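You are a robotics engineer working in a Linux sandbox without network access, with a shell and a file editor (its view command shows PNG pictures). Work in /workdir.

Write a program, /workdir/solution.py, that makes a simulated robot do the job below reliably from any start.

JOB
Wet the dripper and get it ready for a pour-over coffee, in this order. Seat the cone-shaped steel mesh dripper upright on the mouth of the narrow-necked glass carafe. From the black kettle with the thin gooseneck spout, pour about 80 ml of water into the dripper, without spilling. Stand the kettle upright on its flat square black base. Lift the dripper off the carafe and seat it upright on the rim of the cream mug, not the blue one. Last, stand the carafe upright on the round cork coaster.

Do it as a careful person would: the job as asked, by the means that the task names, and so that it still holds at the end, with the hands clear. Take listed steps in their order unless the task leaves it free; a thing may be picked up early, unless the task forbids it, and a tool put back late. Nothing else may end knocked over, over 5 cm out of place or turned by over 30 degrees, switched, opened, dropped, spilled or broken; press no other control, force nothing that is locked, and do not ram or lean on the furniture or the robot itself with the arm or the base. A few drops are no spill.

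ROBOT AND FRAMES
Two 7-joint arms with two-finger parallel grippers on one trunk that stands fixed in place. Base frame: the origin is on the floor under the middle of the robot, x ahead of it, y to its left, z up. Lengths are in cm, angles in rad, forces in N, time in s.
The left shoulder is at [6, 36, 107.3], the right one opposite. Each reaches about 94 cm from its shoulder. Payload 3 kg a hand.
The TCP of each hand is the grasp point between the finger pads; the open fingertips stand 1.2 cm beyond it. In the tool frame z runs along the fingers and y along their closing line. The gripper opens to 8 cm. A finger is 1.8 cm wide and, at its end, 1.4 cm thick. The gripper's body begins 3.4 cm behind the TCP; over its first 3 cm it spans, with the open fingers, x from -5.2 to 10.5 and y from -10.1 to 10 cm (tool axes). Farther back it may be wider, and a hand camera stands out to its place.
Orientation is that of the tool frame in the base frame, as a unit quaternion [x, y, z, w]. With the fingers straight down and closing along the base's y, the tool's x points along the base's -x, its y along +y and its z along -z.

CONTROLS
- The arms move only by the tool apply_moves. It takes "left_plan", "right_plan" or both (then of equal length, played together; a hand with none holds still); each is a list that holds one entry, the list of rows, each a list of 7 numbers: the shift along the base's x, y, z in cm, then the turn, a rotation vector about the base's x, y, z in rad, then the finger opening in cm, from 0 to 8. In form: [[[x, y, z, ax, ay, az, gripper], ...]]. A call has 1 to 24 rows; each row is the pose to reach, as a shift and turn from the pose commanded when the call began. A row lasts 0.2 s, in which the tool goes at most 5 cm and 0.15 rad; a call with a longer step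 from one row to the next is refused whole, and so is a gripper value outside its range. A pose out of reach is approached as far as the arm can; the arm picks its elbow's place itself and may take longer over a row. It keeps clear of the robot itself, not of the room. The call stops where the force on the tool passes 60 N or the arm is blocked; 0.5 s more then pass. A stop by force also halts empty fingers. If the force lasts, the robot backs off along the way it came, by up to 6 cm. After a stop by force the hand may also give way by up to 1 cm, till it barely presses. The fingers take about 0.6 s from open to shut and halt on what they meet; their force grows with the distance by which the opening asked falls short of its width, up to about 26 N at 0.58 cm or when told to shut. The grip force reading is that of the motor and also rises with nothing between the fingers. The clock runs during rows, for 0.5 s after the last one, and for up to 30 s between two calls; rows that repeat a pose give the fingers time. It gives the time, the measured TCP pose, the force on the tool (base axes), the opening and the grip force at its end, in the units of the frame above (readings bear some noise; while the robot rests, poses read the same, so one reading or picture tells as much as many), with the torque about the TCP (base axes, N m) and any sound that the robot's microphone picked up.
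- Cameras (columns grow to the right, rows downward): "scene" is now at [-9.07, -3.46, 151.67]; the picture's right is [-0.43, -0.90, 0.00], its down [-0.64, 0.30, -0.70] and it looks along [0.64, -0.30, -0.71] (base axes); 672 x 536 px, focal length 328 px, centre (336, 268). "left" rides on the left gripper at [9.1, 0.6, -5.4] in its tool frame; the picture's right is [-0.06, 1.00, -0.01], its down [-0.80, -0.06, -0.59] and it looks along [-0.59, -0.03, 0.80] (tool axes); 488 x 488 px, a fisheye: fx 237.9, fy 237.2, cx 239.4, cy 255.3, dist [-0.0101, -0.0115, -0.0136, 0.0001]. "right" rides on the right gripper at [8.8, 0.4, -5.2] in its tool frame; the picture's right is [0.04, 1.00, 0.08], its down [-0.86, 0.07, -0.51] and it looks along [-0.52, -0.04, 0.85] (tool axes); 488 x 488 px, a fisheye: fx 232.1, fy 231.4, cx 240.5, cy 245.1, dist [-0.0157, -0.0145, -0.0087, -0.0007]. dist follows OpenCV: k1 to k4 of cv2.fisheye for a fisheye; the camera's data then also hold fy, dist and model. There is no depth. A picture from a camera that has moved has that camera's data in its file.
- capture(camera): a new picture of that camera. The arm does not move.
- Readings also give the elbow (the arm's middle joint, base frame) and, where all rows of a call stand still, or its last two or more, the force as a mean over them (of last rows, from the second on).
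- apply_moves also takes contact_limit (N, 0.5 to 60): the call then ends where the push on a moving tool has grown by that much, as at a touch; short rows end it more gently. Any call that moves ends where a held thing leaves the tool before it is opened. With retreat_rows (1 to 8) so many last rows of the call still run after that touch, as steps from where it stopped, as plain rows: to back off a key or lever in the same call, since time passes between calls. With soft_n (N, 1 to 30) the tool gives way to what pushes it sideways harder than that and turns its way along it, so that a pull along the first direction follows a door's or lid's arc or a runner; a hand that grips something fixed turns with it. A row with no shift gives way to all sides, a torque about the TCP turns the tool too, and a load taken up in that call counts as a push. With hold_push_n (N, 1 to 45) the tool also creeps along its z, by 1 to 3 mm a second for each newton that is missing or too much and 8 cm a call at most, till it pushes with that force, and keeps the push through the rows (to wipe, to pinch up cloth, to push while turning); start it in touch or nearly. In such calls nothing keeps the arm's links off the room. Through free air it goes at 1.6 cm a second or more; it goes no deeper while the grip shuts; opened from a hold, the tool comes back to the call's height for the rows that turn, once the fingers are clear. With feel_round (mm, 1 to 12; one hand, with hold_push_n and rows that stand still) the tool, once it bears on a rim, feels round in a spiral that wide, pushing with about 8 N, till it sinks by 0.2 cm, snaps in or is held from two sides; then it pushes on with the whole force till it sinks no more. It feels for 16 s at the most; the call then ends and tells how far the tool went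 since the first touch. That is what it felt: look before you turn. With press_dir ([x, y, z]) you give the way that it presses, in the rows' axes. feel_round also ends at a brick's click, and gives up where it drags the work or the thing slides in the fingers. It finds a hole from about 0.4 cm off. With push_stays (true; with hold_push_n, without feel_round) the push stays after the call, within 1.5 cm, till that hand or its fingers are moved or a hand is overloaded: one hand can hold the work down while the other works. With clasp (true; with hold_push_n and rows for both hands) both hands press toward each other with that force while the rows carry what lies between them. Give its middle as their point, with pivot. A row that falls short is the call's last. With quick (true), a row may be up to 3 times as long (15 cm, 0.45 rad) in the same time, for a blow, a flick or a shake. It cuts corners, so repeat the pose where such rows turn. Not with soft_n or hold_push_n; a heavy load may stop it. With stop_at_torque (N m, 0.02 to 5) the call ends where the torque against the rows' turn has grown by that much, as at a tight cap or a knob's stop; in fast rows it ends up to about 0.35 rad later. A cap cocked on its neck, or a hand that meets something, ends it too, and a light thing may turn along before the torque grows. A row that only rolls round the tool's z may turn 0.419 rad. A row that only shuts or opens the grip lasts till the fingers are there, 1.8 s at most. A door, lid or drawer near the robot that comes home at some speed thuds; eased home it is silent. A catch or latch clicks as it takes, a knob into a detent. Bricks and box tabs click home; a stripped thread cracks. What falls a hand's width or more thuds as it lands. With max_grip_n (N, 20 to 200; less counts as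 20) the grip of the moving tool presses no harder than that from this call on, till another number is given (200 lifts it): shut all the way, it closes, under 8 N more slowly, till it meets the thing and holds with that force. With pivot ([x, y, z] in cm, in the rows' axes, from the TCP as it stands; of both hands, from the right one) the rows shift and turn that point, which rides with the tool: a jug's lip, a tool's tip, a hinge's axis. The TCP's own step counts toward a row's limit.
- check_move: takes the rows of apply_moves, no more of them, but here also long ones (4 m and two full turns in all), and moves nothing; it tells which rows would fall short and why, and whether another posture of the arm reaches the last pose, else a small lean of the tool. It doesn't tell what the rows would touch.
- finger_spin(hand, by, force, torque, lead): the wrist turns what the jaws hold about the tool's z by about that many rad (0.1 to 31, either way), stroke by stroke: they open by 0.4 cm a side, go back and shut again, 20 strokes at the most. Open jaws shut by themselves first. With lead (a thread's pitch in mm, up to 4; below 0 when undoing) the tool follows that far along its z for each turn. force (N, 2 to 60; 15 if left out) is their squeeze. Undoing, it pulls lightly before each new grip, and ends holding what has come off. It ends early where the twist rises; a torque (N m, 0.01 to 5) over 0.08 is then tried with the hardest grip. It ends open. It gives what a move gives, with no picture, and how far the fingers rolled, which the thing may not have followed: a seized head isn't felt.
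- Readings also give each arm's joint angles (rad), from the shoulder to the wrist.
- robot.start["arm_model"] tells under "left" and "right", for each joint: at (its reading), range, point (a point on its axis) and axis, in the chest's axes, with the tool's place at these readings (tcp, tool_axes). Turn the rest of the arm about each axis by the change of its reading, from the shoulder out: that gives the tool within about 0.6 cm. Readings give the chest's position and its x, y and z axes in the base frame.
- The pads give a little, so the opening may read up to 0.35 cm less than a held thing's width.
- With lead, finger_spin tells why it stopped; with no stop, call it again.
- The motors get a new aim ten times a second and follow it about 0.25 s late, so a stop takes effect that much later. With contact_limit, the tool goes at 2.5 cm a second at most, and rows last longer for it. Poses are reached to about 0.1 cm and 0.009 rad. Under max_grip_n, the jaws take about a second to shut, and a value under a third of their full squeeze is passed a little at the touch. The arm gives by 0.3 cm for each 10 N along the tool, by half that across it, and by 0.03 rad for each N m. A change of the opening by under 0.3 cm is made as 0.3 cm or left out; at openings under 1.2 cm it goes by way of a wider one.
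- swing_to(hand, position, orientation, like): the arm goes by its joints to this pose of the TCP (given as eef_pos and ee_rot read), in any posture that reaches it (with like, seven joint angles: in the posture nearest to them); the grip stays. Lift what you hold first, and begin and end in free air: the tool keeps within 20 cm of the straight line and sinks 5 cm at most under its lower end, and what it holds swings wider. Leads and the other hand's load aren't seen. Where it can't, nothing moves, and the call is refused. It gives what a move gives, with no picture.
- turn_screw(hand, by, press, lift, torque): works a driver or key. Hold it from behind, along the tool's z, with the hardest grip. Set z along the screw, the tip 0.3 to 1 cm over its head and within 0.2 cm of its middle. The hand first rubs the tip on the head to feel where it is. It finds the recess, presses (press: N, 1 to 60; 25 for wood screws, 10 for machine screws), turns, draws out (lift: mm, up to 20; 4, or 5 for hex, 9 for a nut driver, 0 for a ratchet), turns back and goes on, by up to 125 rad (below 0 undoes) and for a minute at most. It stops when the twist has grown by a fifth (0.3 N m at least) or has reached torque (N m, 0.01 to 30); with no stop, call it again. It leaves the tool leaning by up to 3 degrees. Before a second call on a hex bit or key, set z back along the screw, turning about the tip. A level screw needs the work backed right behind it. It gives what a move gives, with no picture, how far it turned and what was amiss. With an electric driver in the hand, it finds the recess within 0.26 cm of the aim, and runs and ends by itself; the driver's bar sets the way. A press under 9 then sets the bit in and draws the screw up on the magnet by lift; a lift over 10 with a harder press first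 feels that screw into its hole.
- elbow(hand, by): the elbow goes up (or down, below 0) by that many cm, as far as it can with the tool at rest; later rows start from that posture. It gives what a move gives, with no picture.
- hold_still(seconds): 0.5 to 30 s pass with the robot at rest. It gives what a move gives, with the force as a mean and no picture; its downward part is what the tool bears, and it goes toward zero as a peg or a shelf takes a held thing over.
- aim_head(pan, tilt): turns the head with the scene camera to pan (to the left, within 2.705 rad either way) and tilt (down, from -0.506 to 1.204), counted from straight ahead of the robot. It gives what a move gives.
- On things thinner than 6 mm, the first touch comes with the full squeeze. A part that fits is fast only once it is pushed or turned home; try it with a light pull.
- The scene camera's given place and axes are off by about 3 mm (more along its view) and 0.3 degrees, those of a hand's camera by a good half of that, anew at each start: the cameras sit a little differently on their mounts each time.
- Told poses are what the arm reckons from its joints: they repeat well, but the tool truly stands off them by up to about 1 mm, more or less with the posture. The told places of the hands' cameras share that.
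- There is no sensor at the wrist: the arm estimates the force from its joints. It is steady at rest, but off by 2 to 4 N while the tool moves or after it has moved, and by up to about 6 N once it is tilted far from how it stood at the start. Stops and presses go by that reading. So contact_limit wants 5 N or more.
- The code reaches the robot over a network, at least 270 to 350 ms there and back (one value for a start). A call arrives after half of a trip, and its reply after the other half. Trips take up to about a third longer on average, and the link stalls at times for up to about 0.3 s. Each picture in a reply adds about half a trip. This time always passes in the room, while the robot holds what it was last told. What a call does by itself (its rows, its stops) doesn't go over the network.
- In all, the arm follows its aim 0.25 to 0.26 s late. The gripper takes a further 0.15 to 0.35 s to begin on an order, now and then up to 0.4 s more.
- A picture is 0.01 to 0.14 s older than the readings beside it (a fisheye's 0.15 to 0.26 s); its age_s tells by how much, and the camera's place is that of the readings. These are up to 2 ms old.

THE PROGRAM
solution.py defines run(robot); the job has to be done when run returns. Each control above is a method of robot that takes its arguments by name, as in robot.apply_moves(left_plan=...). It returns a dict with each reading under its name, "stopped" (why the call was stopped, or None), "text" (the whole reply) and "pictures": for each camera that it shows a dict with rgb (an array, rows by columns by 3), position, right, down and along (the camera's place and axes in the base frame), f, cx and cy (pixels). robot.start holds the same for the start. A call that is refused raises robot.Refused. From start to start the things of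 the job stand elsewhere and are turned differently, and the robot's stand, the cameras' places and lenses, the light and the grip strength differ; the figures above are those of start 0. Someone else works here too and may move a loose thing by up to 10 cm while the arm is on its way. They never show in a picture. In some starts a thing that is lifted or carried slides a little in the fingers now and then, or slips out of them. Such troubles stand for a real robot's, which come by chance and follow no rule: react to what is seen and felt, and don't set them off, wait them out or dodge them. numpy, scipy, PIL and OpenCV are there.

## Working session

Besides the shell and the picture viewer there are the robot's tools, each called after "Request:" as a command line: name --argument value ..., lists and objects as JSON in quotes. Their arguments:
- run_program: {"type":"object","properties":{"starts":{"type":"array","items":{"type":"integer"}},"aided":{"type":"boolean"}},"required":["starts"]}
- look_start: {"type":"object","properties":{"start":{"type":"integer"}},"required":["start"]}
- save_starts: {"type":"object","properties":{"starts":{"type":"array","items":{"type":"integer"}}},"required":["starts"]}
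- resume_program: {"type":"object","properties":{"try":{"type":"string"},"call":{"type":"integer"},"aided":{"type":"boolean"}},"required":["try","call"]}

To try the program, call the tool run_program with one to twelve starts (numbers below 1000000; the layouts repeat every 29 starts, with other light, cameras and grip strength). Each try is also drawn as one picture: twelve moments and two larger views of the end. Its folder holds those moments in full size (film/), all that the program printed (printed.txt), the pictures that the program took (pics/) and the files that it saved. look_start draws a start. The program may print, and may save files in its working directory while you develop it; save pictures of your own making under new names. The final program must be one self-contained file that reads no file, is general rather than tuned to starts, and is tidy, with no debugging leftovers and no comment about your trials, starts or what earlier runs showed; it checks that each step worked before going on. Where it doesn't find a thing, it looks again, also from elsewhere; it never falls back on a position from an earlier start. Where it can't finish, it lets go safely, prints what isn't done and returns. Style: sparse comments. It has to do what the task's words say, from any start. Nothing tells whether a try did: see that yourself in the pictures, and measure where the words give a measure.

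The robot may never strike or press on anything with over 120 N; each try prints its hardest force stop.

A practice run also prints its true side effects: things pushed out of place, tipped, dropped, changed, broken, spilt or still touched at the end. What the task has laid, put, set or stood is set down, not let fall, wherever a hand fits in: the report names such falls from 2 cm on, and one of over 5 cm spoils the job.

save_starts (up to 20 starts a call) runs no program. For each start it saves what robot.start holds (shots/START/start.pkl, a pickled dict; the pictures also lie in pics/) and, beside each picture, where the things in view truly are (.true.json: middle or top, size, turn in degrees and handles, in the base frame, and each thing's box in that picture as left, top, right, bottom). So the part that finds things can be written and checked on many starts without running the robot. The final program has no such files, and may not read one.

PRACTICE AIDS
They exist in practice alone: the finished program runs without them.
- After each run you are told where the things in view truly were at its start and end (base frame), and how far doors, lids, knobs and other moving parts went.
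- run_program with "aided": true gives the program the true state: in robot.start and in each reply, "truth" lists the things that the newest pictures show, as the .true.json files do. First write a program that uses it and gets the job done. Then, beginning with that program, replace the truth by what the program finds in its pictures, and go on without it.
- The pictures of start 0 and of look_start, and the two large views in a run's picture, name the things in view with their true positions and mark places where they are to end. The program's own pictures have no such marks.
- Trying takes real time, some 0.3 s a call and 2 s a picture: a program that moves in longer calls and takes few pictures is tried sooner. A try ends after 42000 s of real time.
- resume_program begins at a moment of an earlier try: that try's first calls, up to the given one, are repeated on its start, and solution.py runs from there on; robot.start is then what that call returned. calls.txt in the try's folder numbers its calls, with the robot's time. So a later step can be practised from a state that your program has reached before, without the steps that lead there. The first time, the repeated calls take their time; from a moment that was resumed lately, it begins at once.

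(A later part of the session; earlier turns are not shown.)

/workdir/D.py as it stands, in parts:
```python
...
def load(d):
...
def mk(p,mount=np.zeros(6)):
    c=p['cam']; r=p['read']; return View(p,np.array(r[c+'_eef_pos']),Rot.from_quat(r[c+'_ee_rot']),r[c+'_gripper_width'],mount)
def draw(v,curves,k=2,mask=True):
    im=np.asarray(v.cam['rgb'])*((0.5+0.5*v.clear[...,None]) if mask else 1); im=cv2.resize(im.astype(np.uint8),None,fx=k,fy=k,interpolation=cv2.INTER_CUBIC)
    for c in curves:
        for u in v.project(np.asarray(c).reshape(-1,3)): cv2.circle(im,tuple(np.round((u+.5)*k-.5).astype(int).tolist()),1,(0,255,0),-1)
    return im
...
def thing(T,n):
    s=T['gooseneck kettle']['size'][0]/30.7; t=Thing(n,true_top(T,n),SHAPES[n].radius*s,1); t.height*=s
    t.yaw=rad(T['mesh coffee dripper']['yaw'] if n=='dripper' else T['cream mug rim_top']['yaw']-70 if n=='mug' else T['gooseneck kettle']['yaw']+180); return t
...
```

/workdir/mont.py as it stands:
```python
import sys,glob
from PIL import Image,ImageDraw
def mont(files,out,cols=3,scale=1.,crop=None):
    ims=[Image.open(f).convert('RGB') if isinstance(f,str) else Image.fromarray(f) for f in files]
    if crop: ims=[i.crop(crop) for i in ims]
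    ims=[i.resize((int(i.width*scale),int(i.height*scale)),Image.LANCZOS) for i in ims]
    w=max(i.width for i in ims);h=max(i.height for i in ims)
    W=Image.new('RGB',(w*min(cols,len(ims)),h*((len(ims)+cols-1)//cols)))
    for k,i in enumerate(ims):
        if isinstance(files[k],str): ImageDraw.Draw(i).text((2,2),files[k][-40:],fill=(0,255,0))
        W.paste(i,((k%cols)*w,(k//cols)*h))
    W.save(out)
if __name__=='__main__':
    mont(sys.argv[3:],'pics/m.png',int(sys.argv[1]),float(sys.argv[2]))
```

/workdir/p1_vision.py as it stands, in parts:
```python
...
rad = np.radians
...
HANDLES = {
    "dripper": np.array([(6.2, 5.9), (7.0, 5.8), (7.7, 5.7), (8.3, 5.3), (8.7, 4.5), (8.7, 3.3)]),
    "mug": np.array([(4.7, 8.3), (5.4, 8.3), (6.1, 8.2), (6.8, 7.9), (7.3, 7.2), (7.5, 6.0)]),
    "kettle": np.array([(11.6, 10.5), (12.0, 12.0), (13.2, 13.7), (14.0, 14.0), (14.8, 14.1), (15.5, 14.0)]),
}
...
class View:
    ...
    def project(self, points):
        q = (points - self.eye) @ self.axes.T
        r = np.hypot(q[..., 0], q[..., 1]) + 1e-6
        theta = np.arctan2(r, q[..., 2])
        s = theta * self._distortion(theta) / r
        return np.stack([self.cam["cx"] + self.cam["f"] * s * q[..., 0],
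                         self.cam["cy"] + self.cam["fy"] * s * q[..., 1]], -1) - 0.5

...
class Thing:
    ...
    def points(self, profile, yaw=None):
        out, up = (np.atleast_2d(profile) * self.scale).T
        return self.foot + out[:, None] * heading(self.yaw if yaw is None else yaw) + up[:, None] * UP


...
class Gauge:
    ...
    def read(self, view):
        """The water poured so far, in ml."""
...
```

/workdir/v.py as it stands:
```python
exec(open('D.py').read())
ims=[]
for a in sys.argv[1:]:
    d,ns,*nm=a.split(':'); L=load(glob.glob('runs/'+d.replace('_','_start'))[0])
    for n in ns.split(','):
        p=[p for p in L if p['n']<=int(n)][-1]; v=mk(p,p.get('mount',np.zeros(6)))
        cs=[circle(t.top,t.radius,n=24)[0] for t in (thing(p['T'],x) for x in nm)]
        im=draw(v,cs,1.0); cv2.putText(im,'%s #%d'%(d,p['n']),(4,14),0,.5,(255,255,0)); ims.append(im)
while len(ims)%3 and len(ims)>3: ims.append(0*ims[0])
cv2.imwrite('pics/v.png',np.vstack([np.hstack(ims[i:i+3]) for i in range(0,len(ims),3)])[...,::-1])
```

Request:
run_program --starts '[101,102,107,109,112,113,114,115]' --aided true

```text
start 101: the program ran to its end; ended at 445 s after 284 calls; force stops 0; side effects: none; picture: runs/015_start101/film.png
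truly, at the start (base frame, cm): mesh coffee dripper middle [40.5, -4.6, 81.2], turned -110.0 degrees; carafe mouth top [55.5, -31.5, 95.0], turned -77.0 degrees; gooseneck kettle middle [66.8, -56.8, 84.9], turned -135.0 degrees; kettle base top [88.4, -57.2, 80.1], turned -84.0 degrees; cream mug rim top [52.8, -17.2, 87.3], turned -20.0 degrees; glass carafe middle [55.5, -31.5, 86.3], turned -77.0 degrees; coaster top [40.8, -21.7, 78.1], turned -97.0 degrees; press lever middle [69.3, -4.3, 102.8], turned to -0.0 degrees (shut 0.0, open 110.0); mug middle [52.8, -19.1, 82.4], turned -90.0 degrees; coaster middle [40.8, -21.7, 77.8], turned -97.0 degrees; coffee leveller middle [47.6, -55.0, 79.9], turned -84.0 degrees; coffee tamper middle [50.0, -50.1, 80.1], turned -84.0 degrees; press piston middle [70.7, 3.0, 95.1], slid to -0.0 (shut -0.1, open 8.8); tamping mat middle [48.4, -48.9, 77.7], turned -94.0 degrees; kettle lid middle [65.7, -57.8, 93.4], turned -135.0 degrees; long spoon middle [48.0, -42.9, 78.2], turned -44.0 degrees
truly, at the end (base frame, cm): mesh coffee dripper middle [51.7, -16.1, 91.0], turned 135.0 degrees; carafe mouth top [40.6, -21.6, 95.7], turned -98.0 degrees; gooseneck kettle middle [89.8, -57.2, 87.4], turned -179.0 degrees; cream mug rim top [52.8, -17.2, 87.3], turned -20.0 degrees; glass carafe middle [40.6, -21.6, 86.9], turned -98.0 degrees; coaster top [40.8, -21.7, 78.1], turned -97.0 degrees; coffee tamper middle [50.0, -50.1, 80.1], turned -84.0 degrees; coffee leveller middle [47.6, -55.0, 79.9], turned -84.0 degrees; long spoon middle [48.0, -42.9, 78.2], turned -44.0 degrees; tamping mat middle [48.4, -48.9, 77.7], turned -94.0 degrees
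truly, parts that move: press lever turns from 0 (shut) to 110 (open) degrees: -0 at the start, -0 to -0 on the way, -0 at the end; press piston slides from -1 (shut) to 88 (open) mm: -0 at the start, -0 to -0 on the way, -0 at the end; temperature dial turns from 0 (shut) to 240 (open) degrees: 180 at the start, 180 to 180 on the way, 180 at the end; grinder knob turns from 0 (shut) to 60 (open) degrees: 0 at the start, 0 to 0 on the way, 0 at the end; kettle switch turns from 0 (shut) to 14 (open) degrees: 0 at the start, 0 to 0 on the way, 0 at the end; zip slider slides from 0 (shut) to 239 (open) mm: 0 at the start, 0 to 0 on the way, 0 at the end; case lid turns from 0 (shut) to 105 (open) degrees: -0 at the start, -0 to -0 on the way, -0 at the end
Poured about 81 ml.
Done.

start 102: the program ran to its end; ended at 406 s after 272 calls; force stops 0; side effects: none; picture: runs/015_start102/film.png
truly, at the start (base frame, cm): mesh coffee dripper middle [44.2, -11.5, 76.8], turned -113.0 degrees; carafe mouth top [44.9, -41.8, 89.9], turned -99.0 degrees; gooseneck kettle middle [49.3, -68.0, 80.3], turned -150.0 degrees; kettle base top [70.8, -72.7, 75.8], turned -97.0 degrees; cream mug rim top [46.1, -28.8, 82.5], turned -39.0 degrees; glass carafe middle [44.9, -41.8, 81.6], turned -99.0 degrees; coaster top [36.4, -32.5, 73.9], turned 172.0 degrees; press lever middle [63.5, -21.8, 97.2], turned to -0.0 degrees (shut 0.0, open 110.0); kettle lid middle [48.1, -68.7, 88.4], turned -150.0 degrees; press piston middle [67.5, -16.0, 89.9], slid to -0.0 (shut -0.1, open 8.3); brew cylinder middle [67.3, -16.3, 88.7], turned -124.0 degrees; coffee tamper middle [37.1, -58.4, 75.7], turned -97.0 degrees; coffee leveller middle [33.6, -62.7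, 75.4], turned -97.0 degrees; filter basket middle [66.9, -13.8, 84.6], turned 107.0 degrees; long spoon middle [36.6, -50.8, 73.9], turned -57.0 degrees; tamping mat middle [35.7, -56.7, 73.5], turned -107.0 degrees
truly, at the end (base frame, cm): mesh coffee dripper middle [45.9, -27.3, 86.0], turned 87.0 degrees; carafe mouth top [36.2, -32.5, 90.4], turned -129.0 degrees; gooseneck kettle middle [72.0, -72.9, 82.7], turned 165.0 degrees; kettle base top [70.8, -72.7, 75.8], turned -97.0 degrees; cream mug rim top [46.1, -28.7, 82.5], turned -39.0 degrees; glass carafe middle [36.2, -32.5, 82.2], turned -129.0 degrees; coaster top [36.4, -32.5, 73.9], turned 172.0 degrees; press lever middle [63.5, -21.8, 97.2], turned to -0.0 degrees (shut 0.0, open 110.0); mug middle [45.5, -30.5, 77.9], turned -109.0 degrees
truly, parts that move: press lever turns from 0 (shut) to 110 (open) degrees: -0 at the start, -0 to -0 on the way, -0 at the end; press piston slides from -1 (shut) to 83 (open) mm: -0 at the start, -0 to -0 on the way, -0 at the end; mill crank turns from 0 (shut) to 360 (open) degrees: -0 at the start, -0 to -0 on the way, -0 at the end; kitchen scale tare button slides from 0 (shut) to 2 (open) mm: -0 at the start, -0 to -0 on the way, -0 at the end; case lid turns from 0 (shut) to 105 (open) degrees: -0 at the start, -0 to -0 on the way, -0 at the end; zip slider slides from 0 (shut) to 225 (open) mm: 0 at the start, 0 to 0 on the way, 0 at the end; kettle switch turns from 0 (shut) to 14 (open) degrees: 0 at the start, 0 to 0 on the way, 0 at the end; temperature dial turns from 0 (shut) to 240 (open) degrees: 180 at the start, 180 to 180 on the way, 180 at the end
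Poured about 82 ml.
Done.

start 107: the program ran to its end; ended at 326 s after 180 calls; force stops 0; side effects: none; picture: runs/015_start107/film.png
truly, at the start (base frame, cm): mesh coffee dripper middle [42.9, 7.9, 80.9], turned -132.0 degrees; carafe mouth top [49.3, -42.6, 94.6], turned -79.0 degrees; gooseneck kettle middle [56.2, -69.9, 84.5], turned -164.0 degrees; kettle base top [77.4, -74.3, 79.8], turned -96.0 degrees; cream mug rim top [53.0, -28.8, 86.9], turned -16.0 degrees; glass carafe middle [49.3, -42.6, 86.0], turned -79.0 degrees; coaster top [37.6, -29.8, 77.9], turned -4.0 degrees; press lever middle [69.2, -20.8, 102.4], turned to -0.0 degrees (shut 0.0, open 110.0); press piston middle [73.3, -14.7, 94.7], slid to -0.0 (shut -0.1, open 8.8); coffee tamper middle [41.7, -60.0, 79.6], turned -96.0 degrees; coffee leveller middle [38.2, -63.9, 79.6], turned -96.0 degrees; kettle lid middle [54.8, -70.3, 93.1], turned -164.0 degrees; brew cylinder middle [73.1, -15.0, 93.4], turned -124.0 degrees; tamping mat middle [40.3, -57.9, 77.4], turned -106.0 degrees; long spoon middle [42.1, -51.3, 77.9], turned -67.0 degrees; filter basket middle [72.6, -12.4, 89.1], turned 108.0 degrees
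truly, at the end (base frame, cm): mesh coffee dripper middle [47.7, -42.1, 98.3], turned 159.0 degrees; carafe mouth top [49.3, -42.6, 94.6], turned -79.0 degrees; gooseneck kettle middle [56.2, -69.9, 84.5], turned -164.0 degrees; kettle base top [77.4, -74.3, 79.8], turned -96.0 degrees; cream mug rim top [53.0, -28.8, 86.9], turned -16.0 degrees; glass carafe middle [49.3, -42.6, 86.0], turned -79.0 degrees; coaster top [37.6, -29.8, 77.9], turned -4.0 degrees; kettle lid middle [54.8, -70.3, 93.1], turned -164.0 degrees; temperature dial middle [68.5, -76.1, 80.4], turned to 180.0 degrees (shut 0.0, open 240.0); plastic beaker middle [46.5, -81.9, 80.6], turned -96.0 degrees; white cup lid middle [50.1, -92.5, 82.8], turned -75.0 degrees; tin lid middle [51.5, -92.2, 81.7], turned -75.0 degrees; jug stopper middle [72.5, -104.3, 101.4], turned 9.0 degrees; jar lid middle [39.1, -91.3, 89.2], turned -111.0 degrees; kettle base middle [77.4, -74.3, 78.9], turned -124.0 degrees; sugar pot lid middle [61.0, -99.7, 83.1], turned -96.0 degrees
truly, parts that move: press lever turns from 0 (shut) to 110 (open) degrees: -0 at the start, -0 to -0 on the way, -0 at the end; press piston slides from -1 (shut) to 88 (open) mm: -0 at the start, -0 to -0 on the way, -0 at the end; kitchen scale tare button slides from 0 (shut) to 2 (open) mm: -0 at the start, -0 to -0 on the way, -0 at the end; temperature dial turns from 0 (shut) to 240 (open) degrees: 180 at the start, 180 to 180 on the way, 180 at the end; zip slider slides from 0 (shut) to 237 (open) mm: 0 at the start, 0 to 0 on the way, 0 at the end; kettle switch turns from 0 (shut) to 14 (open) degrees: 0 at the start, 0 to 0 on the way, 0 at the end; grinder knob turns from 0 (shut) to 60 (open) degrees: 0 at the start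, 0 to 0 on the way, 0 at the end
Trying to pour the water: the kettle did not come up with the hand.
Trying to let go: the right hand could not get to [ 61. -77. 112.] (out of reach).
Trying to pour the water: the kettle did not come up with the hand.
Trying to let go: the right hand could not get to [ 61. -77. 112.] (out of reach).
Trying to pour the water: the kettle did not come up with the hand.
Trying to let go: the right hand could not get to [ 61. -77. 112.] (out of reach).
Trying to pour the water: the kettle did not come up with the hand.
Trying to let go: the right hand could not get to [ 61. -77. 112.] (out of reach).
Not done: pour the water; stand the kettle on its base; seat the dripper on the cream mug; stand the carafe on the coaster; see that everything still stands.

start 109: the program ran to its end; ended at 405 s after 257 calls; force stops 0; side effects: none; picture: runs/015_start109/film.png
truly, at the start (base frame, cm): mesh coffee dripper middle [38.7, 1.3, 77.7], turned -136.0 degrees; carafe mouth top [48.7, -33.3, 91.1], turned -81.0 degrees; gooseneck kettle middle [52.9, -60.3, 81.3], turned -145.0 degrees; kettle base top [76.0, -62.9, 76.6], turned -92.0 degrees; cream mug rim top [47.0, -18.3, 83.6], turned -17.0 degrees; glass carafe middle [48.7, -33.3, 82.6], turned -81.0 degrees; coaster top [36.8, -23.7, 74.7], turned 170.0 degrees; press lever middle [64.6, -11.2, 98.7], turned to -0.0 degrees (shut 0.0, open 110.0); press piston middle [68.2, -4.9, 91.2], slid to -0.0 (shut -0.1, open 8.6); brew cylinder middle [68.0, -5.3, 89.9], turned -120.0 degrees; kettle lid middle [51.8, -61.1, 89.6], turned -145.0 degrees; filter basket middle [67.4, -2.8, 85.7], turned 112.0 degrees; coffee tamper middle [40.3, -51.4, 76.6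], turned -92.0 degrees; lever espresso press middle [65.9, -9.0, 87.8], turned -121.0 degrees; coffee leveller middle [37.0, -55.3, 76.3], turned -92.0 degrees; tamping mat middle [38.7, -49.3, 74.2], turned -103.0 degrees
truly, at the end (base frame, cm): mesh coffee dripper middle [46.1, -17.0, 87.2], turned 115.0 degrees; carafe mouth top [36.7, -23.6, 91.7], turned -101.0 degrees; gooseneck kettle middle [77.3, -63.0, 83.8], turned 174.0 degrees; kettle base top [76.0, -62.9, 76.6], turned -92.0 degrees; cream mug rim top [47.0, -18.3, 83.6], turned -17.0 degrees; glass carafe middle [36.7, -23.6, 83.2], turned -101.0 degrees; coaster top [36.8, -23.7, 74.7], turned 170.0 degrees; press lever middle [64.6, -11.2, 98.7], turned to -0.0 degrees (shut 0.0, open 110.0); cream pot lid middle [56.6, -41.4, 77.9], turned -71.0 degrees
truly, parts that move: press lever turns from 0 (shut) to 110 (open) degrees: -0 at the start, -0 to -0 on the way, -0 at the end; press piston slides from -1 (shut) to 86 (open) mm: -0 at the start, -0 to -0 on the way, -0 at the end; grinder knob turns from 0 (shut) to 60 (open) degrees: 0 at the start, 0 to 0 on the way, 0 at the end; mill crank turns from 0 (shut) to 360 (open) degrees: -0 at the start, -0 to -0 on the way, -0 at the end; zip slider slides from 0 (shut) to 232 (open) mm: 0 at the start, 0 to 0 on the way, 0 at the end; case lid turns from 0 (shut) to 105 (open) degrees: -0 at the start, -0 to -0 on the way, -0 at the end; kettle switch turns from 0 (shut) to 14 (open) degrees: 0 at the start, 0 to 0 on the way, 0 at the end; temperature dial turns from 0 (shut) to 240 (open) degrees: 180 at the start, 180 to 180 on the way, 180 at the end
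Poured about 75 ml.
Done.

start 112: the program ran to its end; ended at 440 s after 274 calls; force stops 0; side effects: none; picture: runs/015_start112/film.png
truly, at the start (base frame, cm): mesh coffee dripper middle [50.7, 4.8, 78.0], turned 84.0 degrees; carafe mouth top [52.2, -42.7, 91.4], turned -102.0 degrees; gooseneck kettle middle [58.3, -70.9, 81.5], turned -155.0 degrees; kettle base top [80.2, -74.4, 76.9], turned -95.0 degrees; cream mug rim top [41.8, -22.7, 83.9], turned 60.0 degrees; glass carafe middle [52.2, -42.7, 82.9], turned -102.0 degrees; coaster top [41.3, -34.5, 75.0], turned 175.0 degrees; coaster middle [41.3, -34.5, 74.7], turned 175.0 degrees; mug middle [43.6, -23.0, 79.1], turned -10.0 degrees; coffee tamper middle [45.0, -60.6, 77.0], turned -95.0 degrees; long spoon middle [44.2, -53.0, 75.0], turned -55.0 degrees; tamping mat middle [43.4, -59.2, 74.5], turned -105.0 degrees; kettle lid middle [57.0, -71.6, 89.9], turned -155.0 degrees; coffee leveller middle [41.5, -65.4, 76.6], turned -95.0 degrees; press lever middle [72.1, -20.2, 99.0], turned to -0.0 degrees (shut 0.0, open 110.0)
truly, at the end (base frame, cm): mesh coffee dripper middle [42.1, -21.1, 87.5], turned 77.0 degrees; carafe mouth top [41.1, -34.6, 92.0], turned -92.0 degrees; gooseneck kettle middle [81.6, -74.8, 84.0], turned 167.0 degrees; kettle base top [80.1, -74.4, 76.9], turned -95.0 degrees; cream mug rim top [41.7, -22.7, 83.9], turned 60.0 degrees; glass carafe middle [41.1, -34.6, 83.5], turned -92.0 degrees; coaster top [41.3, -34.5, 75.0], turned 175.0 degrees; press lever middle [72.1, -20.2, 99.0], turned to -0.0 degrees (shut 0.0, open 110.0); mug middle [43.6, -23.0, 79.1], turned -10.0 degrees
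truly, parts that move: press lever turns from 0 (shut) to 110 (open) degrees: -0 at the start, -0 to -0 on the way, -0 at the end; press piston slides from -1 (shut) to 86 (open) mm: -0 at the start, -0 to -0 on the way, -0 at the end; mill crank turns from 0 (shut) to 360 (open) degrees: -0 at the start, -0 to -0 on the way, -0 at the end; kitchen scale tare button slides from 0 (shut) to 2 (open) mm: -0 at the start, -0 to -0 on the way, -0 at the end; zip slider slides from 0 (shut) to 232 (open) mm: 0 at the start, 0 to 0 on the way, 0 at the end; temperature dial turns from 0 (shut) to 240 (open) degrees: 180 at the start, 180 to 180 on the way, 180 at the end; kettle switch turns from 0 (shut) to 14 (open) degrees: 0 at the start, 0 to 0 on the way, 0 at the end; grinder knob turns from 0 (shut) to 60 (open) degrees: 0 at the start, 0 to 0 on the way, 0 at the end
Trying to seat the dripper on the carafe: the right hand could not get to [ 46.   3. 110.] (stopped in row 3 (right hand): the held thing left the tool; the commanded pose is now the measured one).
Poured about 77 ml.
Done.

start 113: the program ran to its end; ended at 407 s after 264 calls; force stops 0; side effects: none; picture: runs/015_start113/film.png
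truly, at the start (base frame, cm): mesh coffee dripper middle [37.9, 6.2, 77.2], turned 74.0 degrees; carafe mouth top [50.1, -28.5, 90.4], turned -77.0 degrees; gooseneck kettle middle [57.3, -54.3, 80.7], turned -136.0 degrees; kettle base top [79.9, -56.1, 76.2], turned -87.0 degrees; cream mug rim top [46.0, -9.7, 83.0], turned -114.0 degrees; glass carafe middle [50.1, -28.5, 82.1], turned -77.0 degrees; coaster top [37.3, -21.3, 74.3], turned -101.0 degrees; press lever middle [64.4, -6.9, 97.7], turned to -0.0 degrees (shut 0.0, open 110.0); kettle lid middle [56.3, -55.2, 88.8], turned -136.0 degrees; press piston middle [67.5, -0.5, 90.4], slid to -0.0 (shut -0.1, open 8.4); brew cylinder middle [67.3, -0.8, 89.1], turned -115.0 degrees; filter basket middle [66.5, 1.5, 85.1], turned 116.0 degrees; coffee leveller middle [41.4, -51.9, 76.0], turned -87.0 degrees; lever espresso press middle [65.6, -4.6, 87.1], turned -116.0 degrees; mug middle [44.2, -9.6, 78.4], turned 176.0 degrees; coffee tamper middle [44.0, -47.2, 76.2], turned -87.0 degrees
truly, at the end (base frame, cm): mesh coffee dripper middle [46.0, -8.2, 86.5], turned 88.0 degrees; carafe mouth top [37.3, -21.2, 90.9], turned -76.0 degrees; gooseneck kettle middle [81.0, -56.1, 83.2], turned -180.0 degrees; cream mug rim top [46.0, -9.7, 83.0], turned -114.0 degrees; glass carafe middle [37.3, -21.2, 82.7], turned -76.0 degrees; coaster top [37.3, -21.3, 74.3], turned -101.0 degrees
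truly, parts that move: press lever turns from 0 (shut) to 110 (open) degrees: -0 at the start, -0 to -0 on the way, -0 at the end; press piston slides from -1 (shut) to 84 (open) mm: -0 at the start, -0 to -0 on the way, -0 at the end; grinder knob turns from 0 (shut) to 60 (open) degrees: 0 at the start, 0 to 0 on the way, 0 at the end; zip slider slides from 0 (shut) to 226 (open) mm: 0 at the start, 0 to 0 on the way, 0 at the end; kettle switch turns from 0 (shut) to 14 (open) degrees: 0 at the start, 0 to 0 on the way, 0 at the end; temperature dial turns from 0 (shut) to 240 (open) degrees: 180 at the start, 180 to 180 on the way, 180 at the end; case lid turns from 0 (shut) to 105 (open) degrees: -0 at the start, -0 to -0 on the way, -0 at the end
Poured about 81 ml.
Done.

start 114: the program ran to its end; ended at 399 s after 255 calls; force stops 0; side effects: none; picture: runs/015_start114/film.png
truly, at the start (base frame, cm): mesh coffee dripper middle [39.3, 15.3, 78.1], turned 116.0 degrees; carafe mouth top [50.1, -36.2, 91.6], turned -78.0 degrees; gooseneck kettle middle [55.6, -62.1, 81.7], turned -143.0 degrees; kettle base top [77.9, -65.6, 77.1], turned -93.0 degrees; cream mug rim top [52.5, -20.2, 84.1], turned -35.0 degrees; glass carafe middle [50.1, -36.2, 83.1], turned -78.0 degrees; coaster top [37.4, -21.9, 75.2], turned -88.0 degrees; press lever middle [66.8, -13.8, 99.2], turned to -0.0 degrees (shut 0.0, open 110.0); press piston middle [70.5, -7.5, 91.7], slid to -0.0 (shut -0.1, open 8.6); kettle lid middle [54.5, -62.9, 90.1], turned -143.0 degrees; brew cylinder middle [70.3, -7.9, 90.4], turned -120.0 degrees; filter basket middle [69.7, -5.4, 86.2], turned 111.0 degrees; coffee tamper middle [42.2, -53.4, 76.9],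 turned -93.0 degrees; coffee leveller middle [38.9, -57.9, 76.7], turned -93.0 degrees; long spoon middle [36.4, -45.0, 75.2], turned -94.0 degrees; lever espresso press middle [68.2, -11.6, 88.3], turned -121.0 degrees
truly, at the end (base frame, cm): mesh coffee dripper middle [51.5, -19.0, 87.7], turned 115.0 degrees; carafe mouth top [37.3, -22.1, 92.2], turned -78.0 degrees; gooseneck kettle middle [79.7, -65.9, 84.2], turned 173.0 degrees; kettle base top [77.9, -65.6, 77.1], turned -93.0 degrees; cream mug rim top [52.5, -20.3, 84.1], turned -35.0 degrees; glass carafe middle [37.3, -22.1, 83.7], turned -78.0 degrees; coaster top [37.4, -21.9, 75.2], turned -88.0 degrees; press lever middle [66.8, -13.8, 99.2], turned to -0.0 degrees (shut 0.0, open 110.0)
truly, parts that move: press lever turns from 0 (shut) to 110 (open) degrees: -0 at the start, -0 to -0 on the way, -0 at the end; press piston slides from -1 (shut) to 86 (open) mm: -0 at the start, -0 to -0 on the way, -0 at the end; mill crank turns from 0 (shut) to 360 (open) degrees: -0 at the start, -0 to -0 on the way, -0 at the end; zip slider slides from 0 (shut) to 232 (open) mm: -0 at the start, -0 to -0 on the way, -0 at the end; temperature dial turns from 0 (shut) to 240 (open) degrees: 180 at the start, 180 to 180 on the way, 180 at the end; kettle switch turns from 0 (shut) to 14 (open) degrees: 0 at the start, 0 to 0 on the way, 0 at the end; kitchen scale tare button slides from 0 (shut) to 2 (open) mm: -0 at the start, -0 to -0 on the way, -0 at the end; grinder knob turns from 0 (shut) to 60 (open) degrees: 0 at the start, 0 to 0 on the way, 0 at the end
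Poured about 78 ml.
Done.

start 115: the program ran to its end; ended at 480 s after 291 calls; force stops 0; side effects: none; picture: runs/015_start115/film.png
truly, at the start (base frame, cm): mesh coffee dripper middle [43.0, 9.4, 76.0], turned 147.0 degrees; carafe mouth top [51.1, -39.9, 89.1], turned -87.0 degrees; gooseneck kettle middle [58.1, -65.2, 79.4], turned -134.0 degrees; kettle base top [80.4, -68.8, 74.9], turned -91.0 degrees; cream mug rim top [54.3, -27.4, 81.7], turned -19.0 degrees; glass carafe middle [51.1, -39.9, 80.8], turned -87.0 degrees; coaster top [40.5, -31.2, 73.1], turned -78.0 degrees; press lever middle [68.3, -18.6, 96.5], turned to -0.0 degrees (shut 0.0, open 110.0); press piston middle [71.8, -12.4, 89.2], slid to -0.0 (shut -0.1, open 8.4); brew cylinder middle [71.6, -12.8, 87.9], turned -119.0 degrees; filter basket middle [70.9, -10.4, 83.8], turned 113.0 degrees; kettle lid middle [57.2, -66.2, 87.6], turned -134.0 degrees; lever espresso press middle [69.6, -16.4, 85.8], turned -120.0 degrees; mug middle [67.1, 7.7, 77.1], turned -131.0 degrees; cut glass bowl middle [70.8, -12.5, 76.3], turned -91.0 degrees; coffee tamper middle [45.3, -57.8, 75.0], turned -91.0 degrees
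truly, at the end (base frame, cm): mesh coffee dripper middle [53.4, -26.2, 85.2], turned 121.0 degrees; carafe mouth top [40.4, -31.3, 89.7], turned -116.0 degrees; gooseneck kettle middle [81.9, -69.1, 81.9], turned 172.0 degrees; cream mug rim top [54.3, -27.4, 81.7], turned -19.0 degrees; glass carafe middle [40.4, -31.3, 81.4], turned -116.0 degrees; coaster top [40.5, -31.2, 73.1], turned -78.0 degrees; press lever middle [68.3, -18.6, 96.5], turned to -0.0 degrees (shut 0.0, open 110.0)
truly, parts that move: press lever turns from 0 (shut) to 110 (open) degrees: -0 at the start, -0 to -0 on the way, -0 at the end; press piston slides from -1 (shut) to 84 (open) mm: -0 at the start, -0 to -0 on the way, -0 at the end; mill crank turns from 0 (shut) to 360 (open) degrees: -0 at the start, -0 to -0 on the way, -0 at the end; kitchen scale tare button slides from 0 (shut) to 2 (open) mm: -0 at the start, -0 to -0 on the way, -0 at the end; zip slider slides from 0 (shut) to 226 (open) mm: 0 at the start, 0 to 0 on the way, 0 at the end; temperature dial turns from 0 (shut) to 240 (open) degrees: 180 at the start, 180 to 180 on the way, 180 at the end; kettle switch turns from 0 (shut) to 14 (open) degrees: 0 at the start, 0 to 0 on the way, 0 at the end; grinder knob turns from 0 (shut) to 60 (open) degrees: 0 at the start, 0 to 0 on the way, 0 at the end
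Poured about 81 ml.
Done.
```

```bash
cd /workdir && cat > sumr.sh <<'EOF'
#!/bin/bash
for d in runs/$1_*; do echo "== $d $(tail -1 $d/log.txt | cut -d' ' -f1,2)"; grep -E "POURED|TROUBLE|NOT AS|UNCONF|sound" $d/log.txt | sed 's/  */ /g' | cut -c1-130 | head -${2:-8}; grep -E "SEAT" $d/log.txt | grep -v inf | sed 's/  */ /g' | awk '{printf "%s:%s ", substr($5,1,3), $6} END {print ""}'; done
EOF
./sumr.sh 015
```

```text
== runs/015_start101 #282 441s
#169 242s POURED 81.07 [82. 81. 81.] gauge 1.28 0.23 35.30
car:0.17 car:0.20 bas:0.09 mug:0.40 mug:0.18 coa:0.19 bas:0.13 mug:0.18 coa:0.18 
== runs/015_start102 #270 402s
#183 249s POURED 81.51 [82. 82. 81.] gauge 1.72 0.21 27.91
car:0.20 car:0.22 bas:0.17 mug:0.24 coa:0.20 bas:0.13 mug:0.27 coa:0.18 
== runs/015_start107 #180 326s
#80 155s TROUBLE take_kettle the kettle did not come up with the hand
#87 165s TROUBLE let_go the right hand could not get to [ 61. -77. 112.] (out of reach)
#111 208s TROUBLE take_kettle the kettle did not come up with the hand
#118 219s TROUBLE let_go the right hand could not get to [ 61. -77. 112.] (out of reach)
#142 264s TROUBLE take_kettle the kettle did not come up with the hand
#149 274s TROUBLE let_go the right hand could not get to [ 61. -77. 112.] (out of reach)
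#173 316s TROUBLE take_kettle the kettle did not come up with the hand
#180 326s TROUBLE let_go the right hand could not get to [ 61. -77. 112.] (out of reach)
car:0.10 car:0.11 car:0.12 car:0.11 car:0.10 
== runs/015_start109 #255 400s
#165 242s POURED 74.61 [76. 75. 75.] gauge 1.98 0.23 47.49
car:0.28 car:0.25 bas:0.23 mug:0.16 coa:0.12 bas:0.26 mug:0.20 coa:0.12 
== runs/015_start112 #272 435s
#39 85s TROUBLE look_past_dripper the right hand could not get to [ 46. 3. 110.] (stopped in row 3 (right hand): the held thing le
#185 280s POURED 77.39 [77. 77. 77.] gauge 1.98 0.25 43.96
car:0.20 car:0.15 bas:0.16 mug:0.07 coa:0.17 bas:0.22 mug:0.09 coa:0.16 
== runs/015_start113 #262 402s
#175 246s POURED 81.49 [81. 81. 82.] gauge 1.59 0.26 39.96
car:0.20 car:0.17 bas:0.33 mug:0.07 coa:0.02 bas:0.34 mug:0.10 coa:0.01 
== runs/015_start114 #253 391s
#166 238s POURED 78.48 [78. 78. 79.] gauge 1.69 0.31 38.08
car:0.16 car:0.15 bas:0.29 mug:0.31 coa:0.17 bas:0.30 mug:0.34 coa:0.19 
== runs/015_start115 #289 475s
#202 309s POURED 80.99 [82. 81. 81.] gauge 1.47 0.24 41.42
car:0.33 car:0.13 car:0.12 bas:0.11 mug:0.13 coa:0.15 bas:0.12 mug:0.13 coa:0.17 
```

```bash
cd /workdir; cat > t21.py <<'EOF'
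import pickle,numpy as np,glob,sys
np.set_printoptions(precision=2,suppress=True,linewidth=200)
C=pickle.load(open(sys.argv[1]+'/calls.pkl','rb'))
for n,r in C:
    if int(sys.argv[2])<=n<=int(sys.argv[3]): print(n,r['right_eef_pos'],r['right_wrist_force'],r['right_torque'],r['right_gripper_width'],np.array(r['right_joint angles']))
EOF
python t21.py runs/015_start107 72 88; python t21.py runs/015_start112 35 41
python - <<'EOF'
import pickle,glob,numpy as np
for d in sorted(glob.glob('runs/01[45]_*')):
    C=[r for n,r in pickle.load(open(d+'/calls.pkl','rb'))]
    k=[i for i,r in enumerate(C) if r['right_gripper_width']<1 and r['right_eef_pos'][1]<-52]
    if k: print(d[-3:],[r['right_wrist_force'][2] for r in C[k[0]-3:k[0]+8]],C[k[0]]['right_grip_force'])
EOF
python v.py 015_107:72:kettle 015_112:38,48:dripper
```

```text
73 [60.96, -76.64, 93.51] [-0.2, -0.1, -0.5] [-0.05, 0.05, -0.02] 5.03 [-1.44  1.4   1.55  1.3  -1.26  1.76 -2.45]
74 [60.2, -75.96, 88.7] [0.9, -0.1, -1.0] [0.1, 0.16, -0.08] 5.03 [-1.48  1.45  1.51  1.39 -1.31  1.69 -2.43]
75 [60.22, -75.96, 88.71] [0.1, -0.4, -1.0] [0.14, 0.14, -0.05] 0.0 [-1.48  1.45  1.51  1.39 -1.3   1.69 -2.42]
76 [60.14, -75.8, 90.77] [0.5, 0.7, -1.3] [0.06, 0.09, -0.02] 0.0 [-1.31  1.43  1.5   1.08 -1.17  1.92 -2.52]
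77 [60.11, -75.84, 91.17] [0.5, 0.8, -0.5] [-0.05, 0.26, -0.05] 0.0 [-1.31  1.42  1.5   1.08 -1.16  1.92 -2.52]
78 [60.11, -75.84, 90.95] [-0.1, 0.7, -0.5] [0.07, 0.21, -0.15] 0.0 [-1.31  1.42  1.49  1.08 -1.17  1.92 -2.52]
79 [60.1, -75.85, 91.28] [0.6, 0.7, -0.8] [-0.08, 0.15, -0.13] 0.0 [-1.31  1.42  1.5   1.08 -1.16  1.92 -2.52]
80 [60.1, -75.84, 91.15] [0.5, 0.5, -0.4] [-0.1, 0.2, -0.1] 0.0 [-1.31  1.42  1.49  1.08 -1.16  1.92 -2.52]
81 [60.09, -75.84, 91.53] [0.3, 0.1, -0.5] [0.03, 0.21, -0.26] 0.0 [-1.31  1.41  1.5   1.08 -1.16  1.93 -2.52]
82 [60.08, -75.86, 91.28] [0.0, 0.7, -0.9] [0.03, 0.05, -0.06] 0.0 [-1.31  1.42  1.49  1.08 -1.16  1.92 -2.52]
83 [60.1, -75.86, 91.75] [-1.5, 1.2, -0.3] [-0.05, 0.06, -0.21] 0.0 [-1.3   1.41  1.49  1.08 -1.15  1.93 -2.52]
84 [60.09, -75.83, 91.46] [-1.2, 0.7, 0.3] [-0.12, -0.07, -0.11] 0.0 [-1.31  1.41  1.49  1.08 -1.16  1.92 -2.52]
85 [60.09, -75.82, 91.48] [-1.2, 0.6, 0.3] [-0.13, -0.05, -0.1] 3.0 [-1.31  1.41  1.49  1.08 -1.16  1.92 -2.52]
86 [61.26, -76.98, 95.27] [0.4, 0.3, -0.7] [0.07, 0.19, -0.08] 3.0 [-1.19  1.36  1.48  0.88 -1.13  2.   -2.59]
87 [61.08, -76.75, 105.53] [1.5, 0.6, -1.5] [-0.02, 0.45, -0.08] 3.0 [-0.95  1.23  1.39  0.46 -1.1   2.19 -2.75]
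88 [60.89, -76.52, 106.71] [0.2, 0.5, -1.6] [-0.01, 0.08, -0.15] 3.0 [-0.93  1.21  1.38  0.44 -1.08  2.21 -2.76]
35 [45.81, 3.42, 80.58] [0.1, -0.4, 1.2] [0.01, 0.03, 0.12] 3.02 [ 0.21  0.56  0.56  2.2  -1.48  0.56  0.42]
36 [45.86, 3.4, 80.74] [0.8, -1.1, 3.1] [0.02, -0.36, -0.07] 0.38 [ 0.22  0.55  0.56  2.2  -1.5   0.56  0.45]
37 [45.76, 3.37, 82.62] [-0.2, -0.1, -3.0] [0.16, -0.09, -0.1] 0.34 [ 0.19  0.5   0.59  2.23 -1.42  0.55  0.38]
39 [45.85, 3.34, 89.09] [0.1, 0.3, -0.3] [0.07, -0.06, -0.12] 0.0 [ 0.12  0.34  0.68  2.28 -1.18  0.55  0.19]
40 [45.82, 3.37, 89.1] [0.4, 0.1, -0.2] [0.01, -0.05, -0.11] 3.01 [ 0.12  0.34  0.68  2.28 -1.19  0.55  0.19]
41 [44.14, 3.35, 92.65] [2.3, -0.8, -1.2] [0.13, 0.09, -0.08] 3.01 [ 0.08  0.21  0.74  2.34 -1.02  0.55  0.09]
100 [1.7, 2.3, 2.4, 3.1, -12.8, -11.7, -10.9, -11.5, -10.6, -11.7, -11.5] 23.2
103 [-0.3, -0.6, 0.6, -0.4, -17.3, -14.7, -14.2, -14.3, -15.0, -16.9, -16.8] 31.7
104 [0.6, 0.9, 1.6, 1.1, -12.4, -11.5, -11.4, -12.5, -11.6, -11.0, -10.8] 34.0
105 [-1.6, -0.2, -0.4, -0.4, -13.5, -12.9, -15.0, -14.0, -13.6, -13.6, -13.1] 16.5
106 [-0.8, 1.2, 0.3, 0.1, -13.7, -13.6, -12.9, -14.6, -12.4, -13.5, -13.1] 23.3
110 [1.6, 2.0, 2.9, 3.5, -11.2, -12.3, -11.2, -11.4, -10.6, -12.1, -11.8] 21.4
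111 [-1.1, -0.2, 1.2, 1.2, -13.9, -14.3, -12.4, -14.4, -13.1, -14.4, -14.6] 21.7
101 [0.5, -0.2, 0.1, -0.2, -13.1, -14.9, -13.3, -13.5, -13.2, -14.0, -14.1] 31.1
102 [0.9, 2.0, 2.0, 1.3, -11.5, -11.7, -12.4, -11.7, -11.3, -12.0, -11.6] 20.0
107 [-0.8, -0.5, -1.0, -1.0, -1.3, -0.5, -0.5, -0.8, -0.4, -0.5, -0.9] 48.1
109 [-1.1, -0.6, -0.6, 0.7, -13.0, -13.7, -14.3, -13.9, -13.8, -14.1, -14.0] 50.5
112 [-1.2, 0.4, 1.1, 0.4, -12.4, -14.0, -12.9, -14.9, -13.4, -13.5, -12.9] 20.5
113 [2.1, 2.4, 2.8, 0.7, -10.7, -12.8, -11.1, -12.3, -10.8, -12.8, -12.7] 29.0
114 [-0.3, -1.3, -3.1, -3.2, -13.9, -15.8, -14.9, -16.3, -15.4, -14.0, -13.5] 28.7
115 [-0.1, -0.2, 0.7, -0.3, -14.1, -13.9, -10.5, -13.6, -11.3, -13.6, -13.9] 26.8
```

View /workdir/pics/v.png

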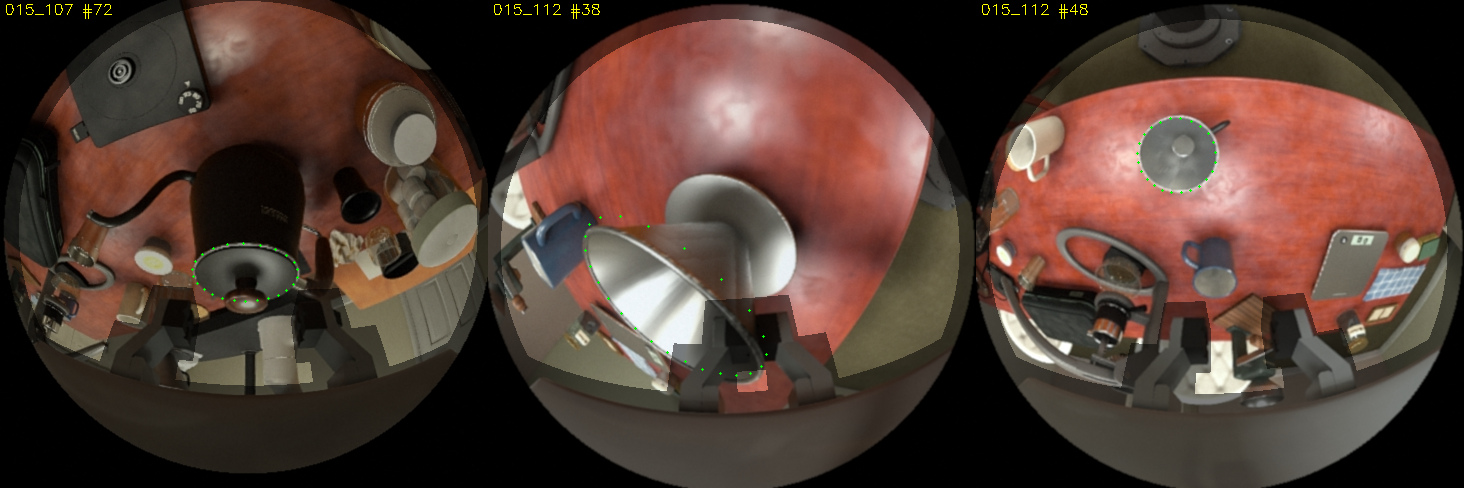

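```bash
cd /workdir && grep -E "held dr" runs/015_start112/log.txt | sed 's/  */ /g' | cut -c1-140 | head -3; cat > t22.py <<'EOF'
exec(open('D.py').read())
L=load('runs/015_start107'); P=[p for p in L if p['tag']=='locate kettle'][:2]; P+= [p for p in load('runs/015_start109') if p['tag'] in('locate kettle','still_there kettle')][1:3]
ims=[]
for p in P:
    v=mk(p,p['mount']); k=thing(p['T'],'kettle')
    im=draw(v,[k.points(HANDLES['kettle']),k.points(HANDLES['kettle'],rad(138)),k.points([(-6,14),(-7.5,14.1),(-9,14.3),(-10.5,14),(-12,13),(-13,10)])],1.5,False)
    ims.append(cv2.getRectSubPix(im,(380,460),tuple(map(float,1.5*v.project(k.top)))))
cv2.imwrite('pics/v.png',np.hstack(ims)[...,::-1])
EOF
python t22.py
```

```text
#38 82s held dripper [-0.06 -0.22 0.13] [-0.9 1.4 -2.6] 0.88 shift 0.19 err [-0.03 0.31 0.15] fit [ 0.12 0.39 -0.03] 3
#55 119s held dripper [-0.1 -0.13 0.07] [-0.6 1.1 0.1] 0.86 shift 0.11 err [-0.17 0.36 0.05] fit [-0.03 0.38 -0.02] 3
#61 131s held dripper [-0.02 -0.05 0.07] [-0.5 0.6 -1.4] 0.81 shift 0.09 err [-0.19 0.45 0.05] fit [-0.16 0.48 -0.06] 1
```

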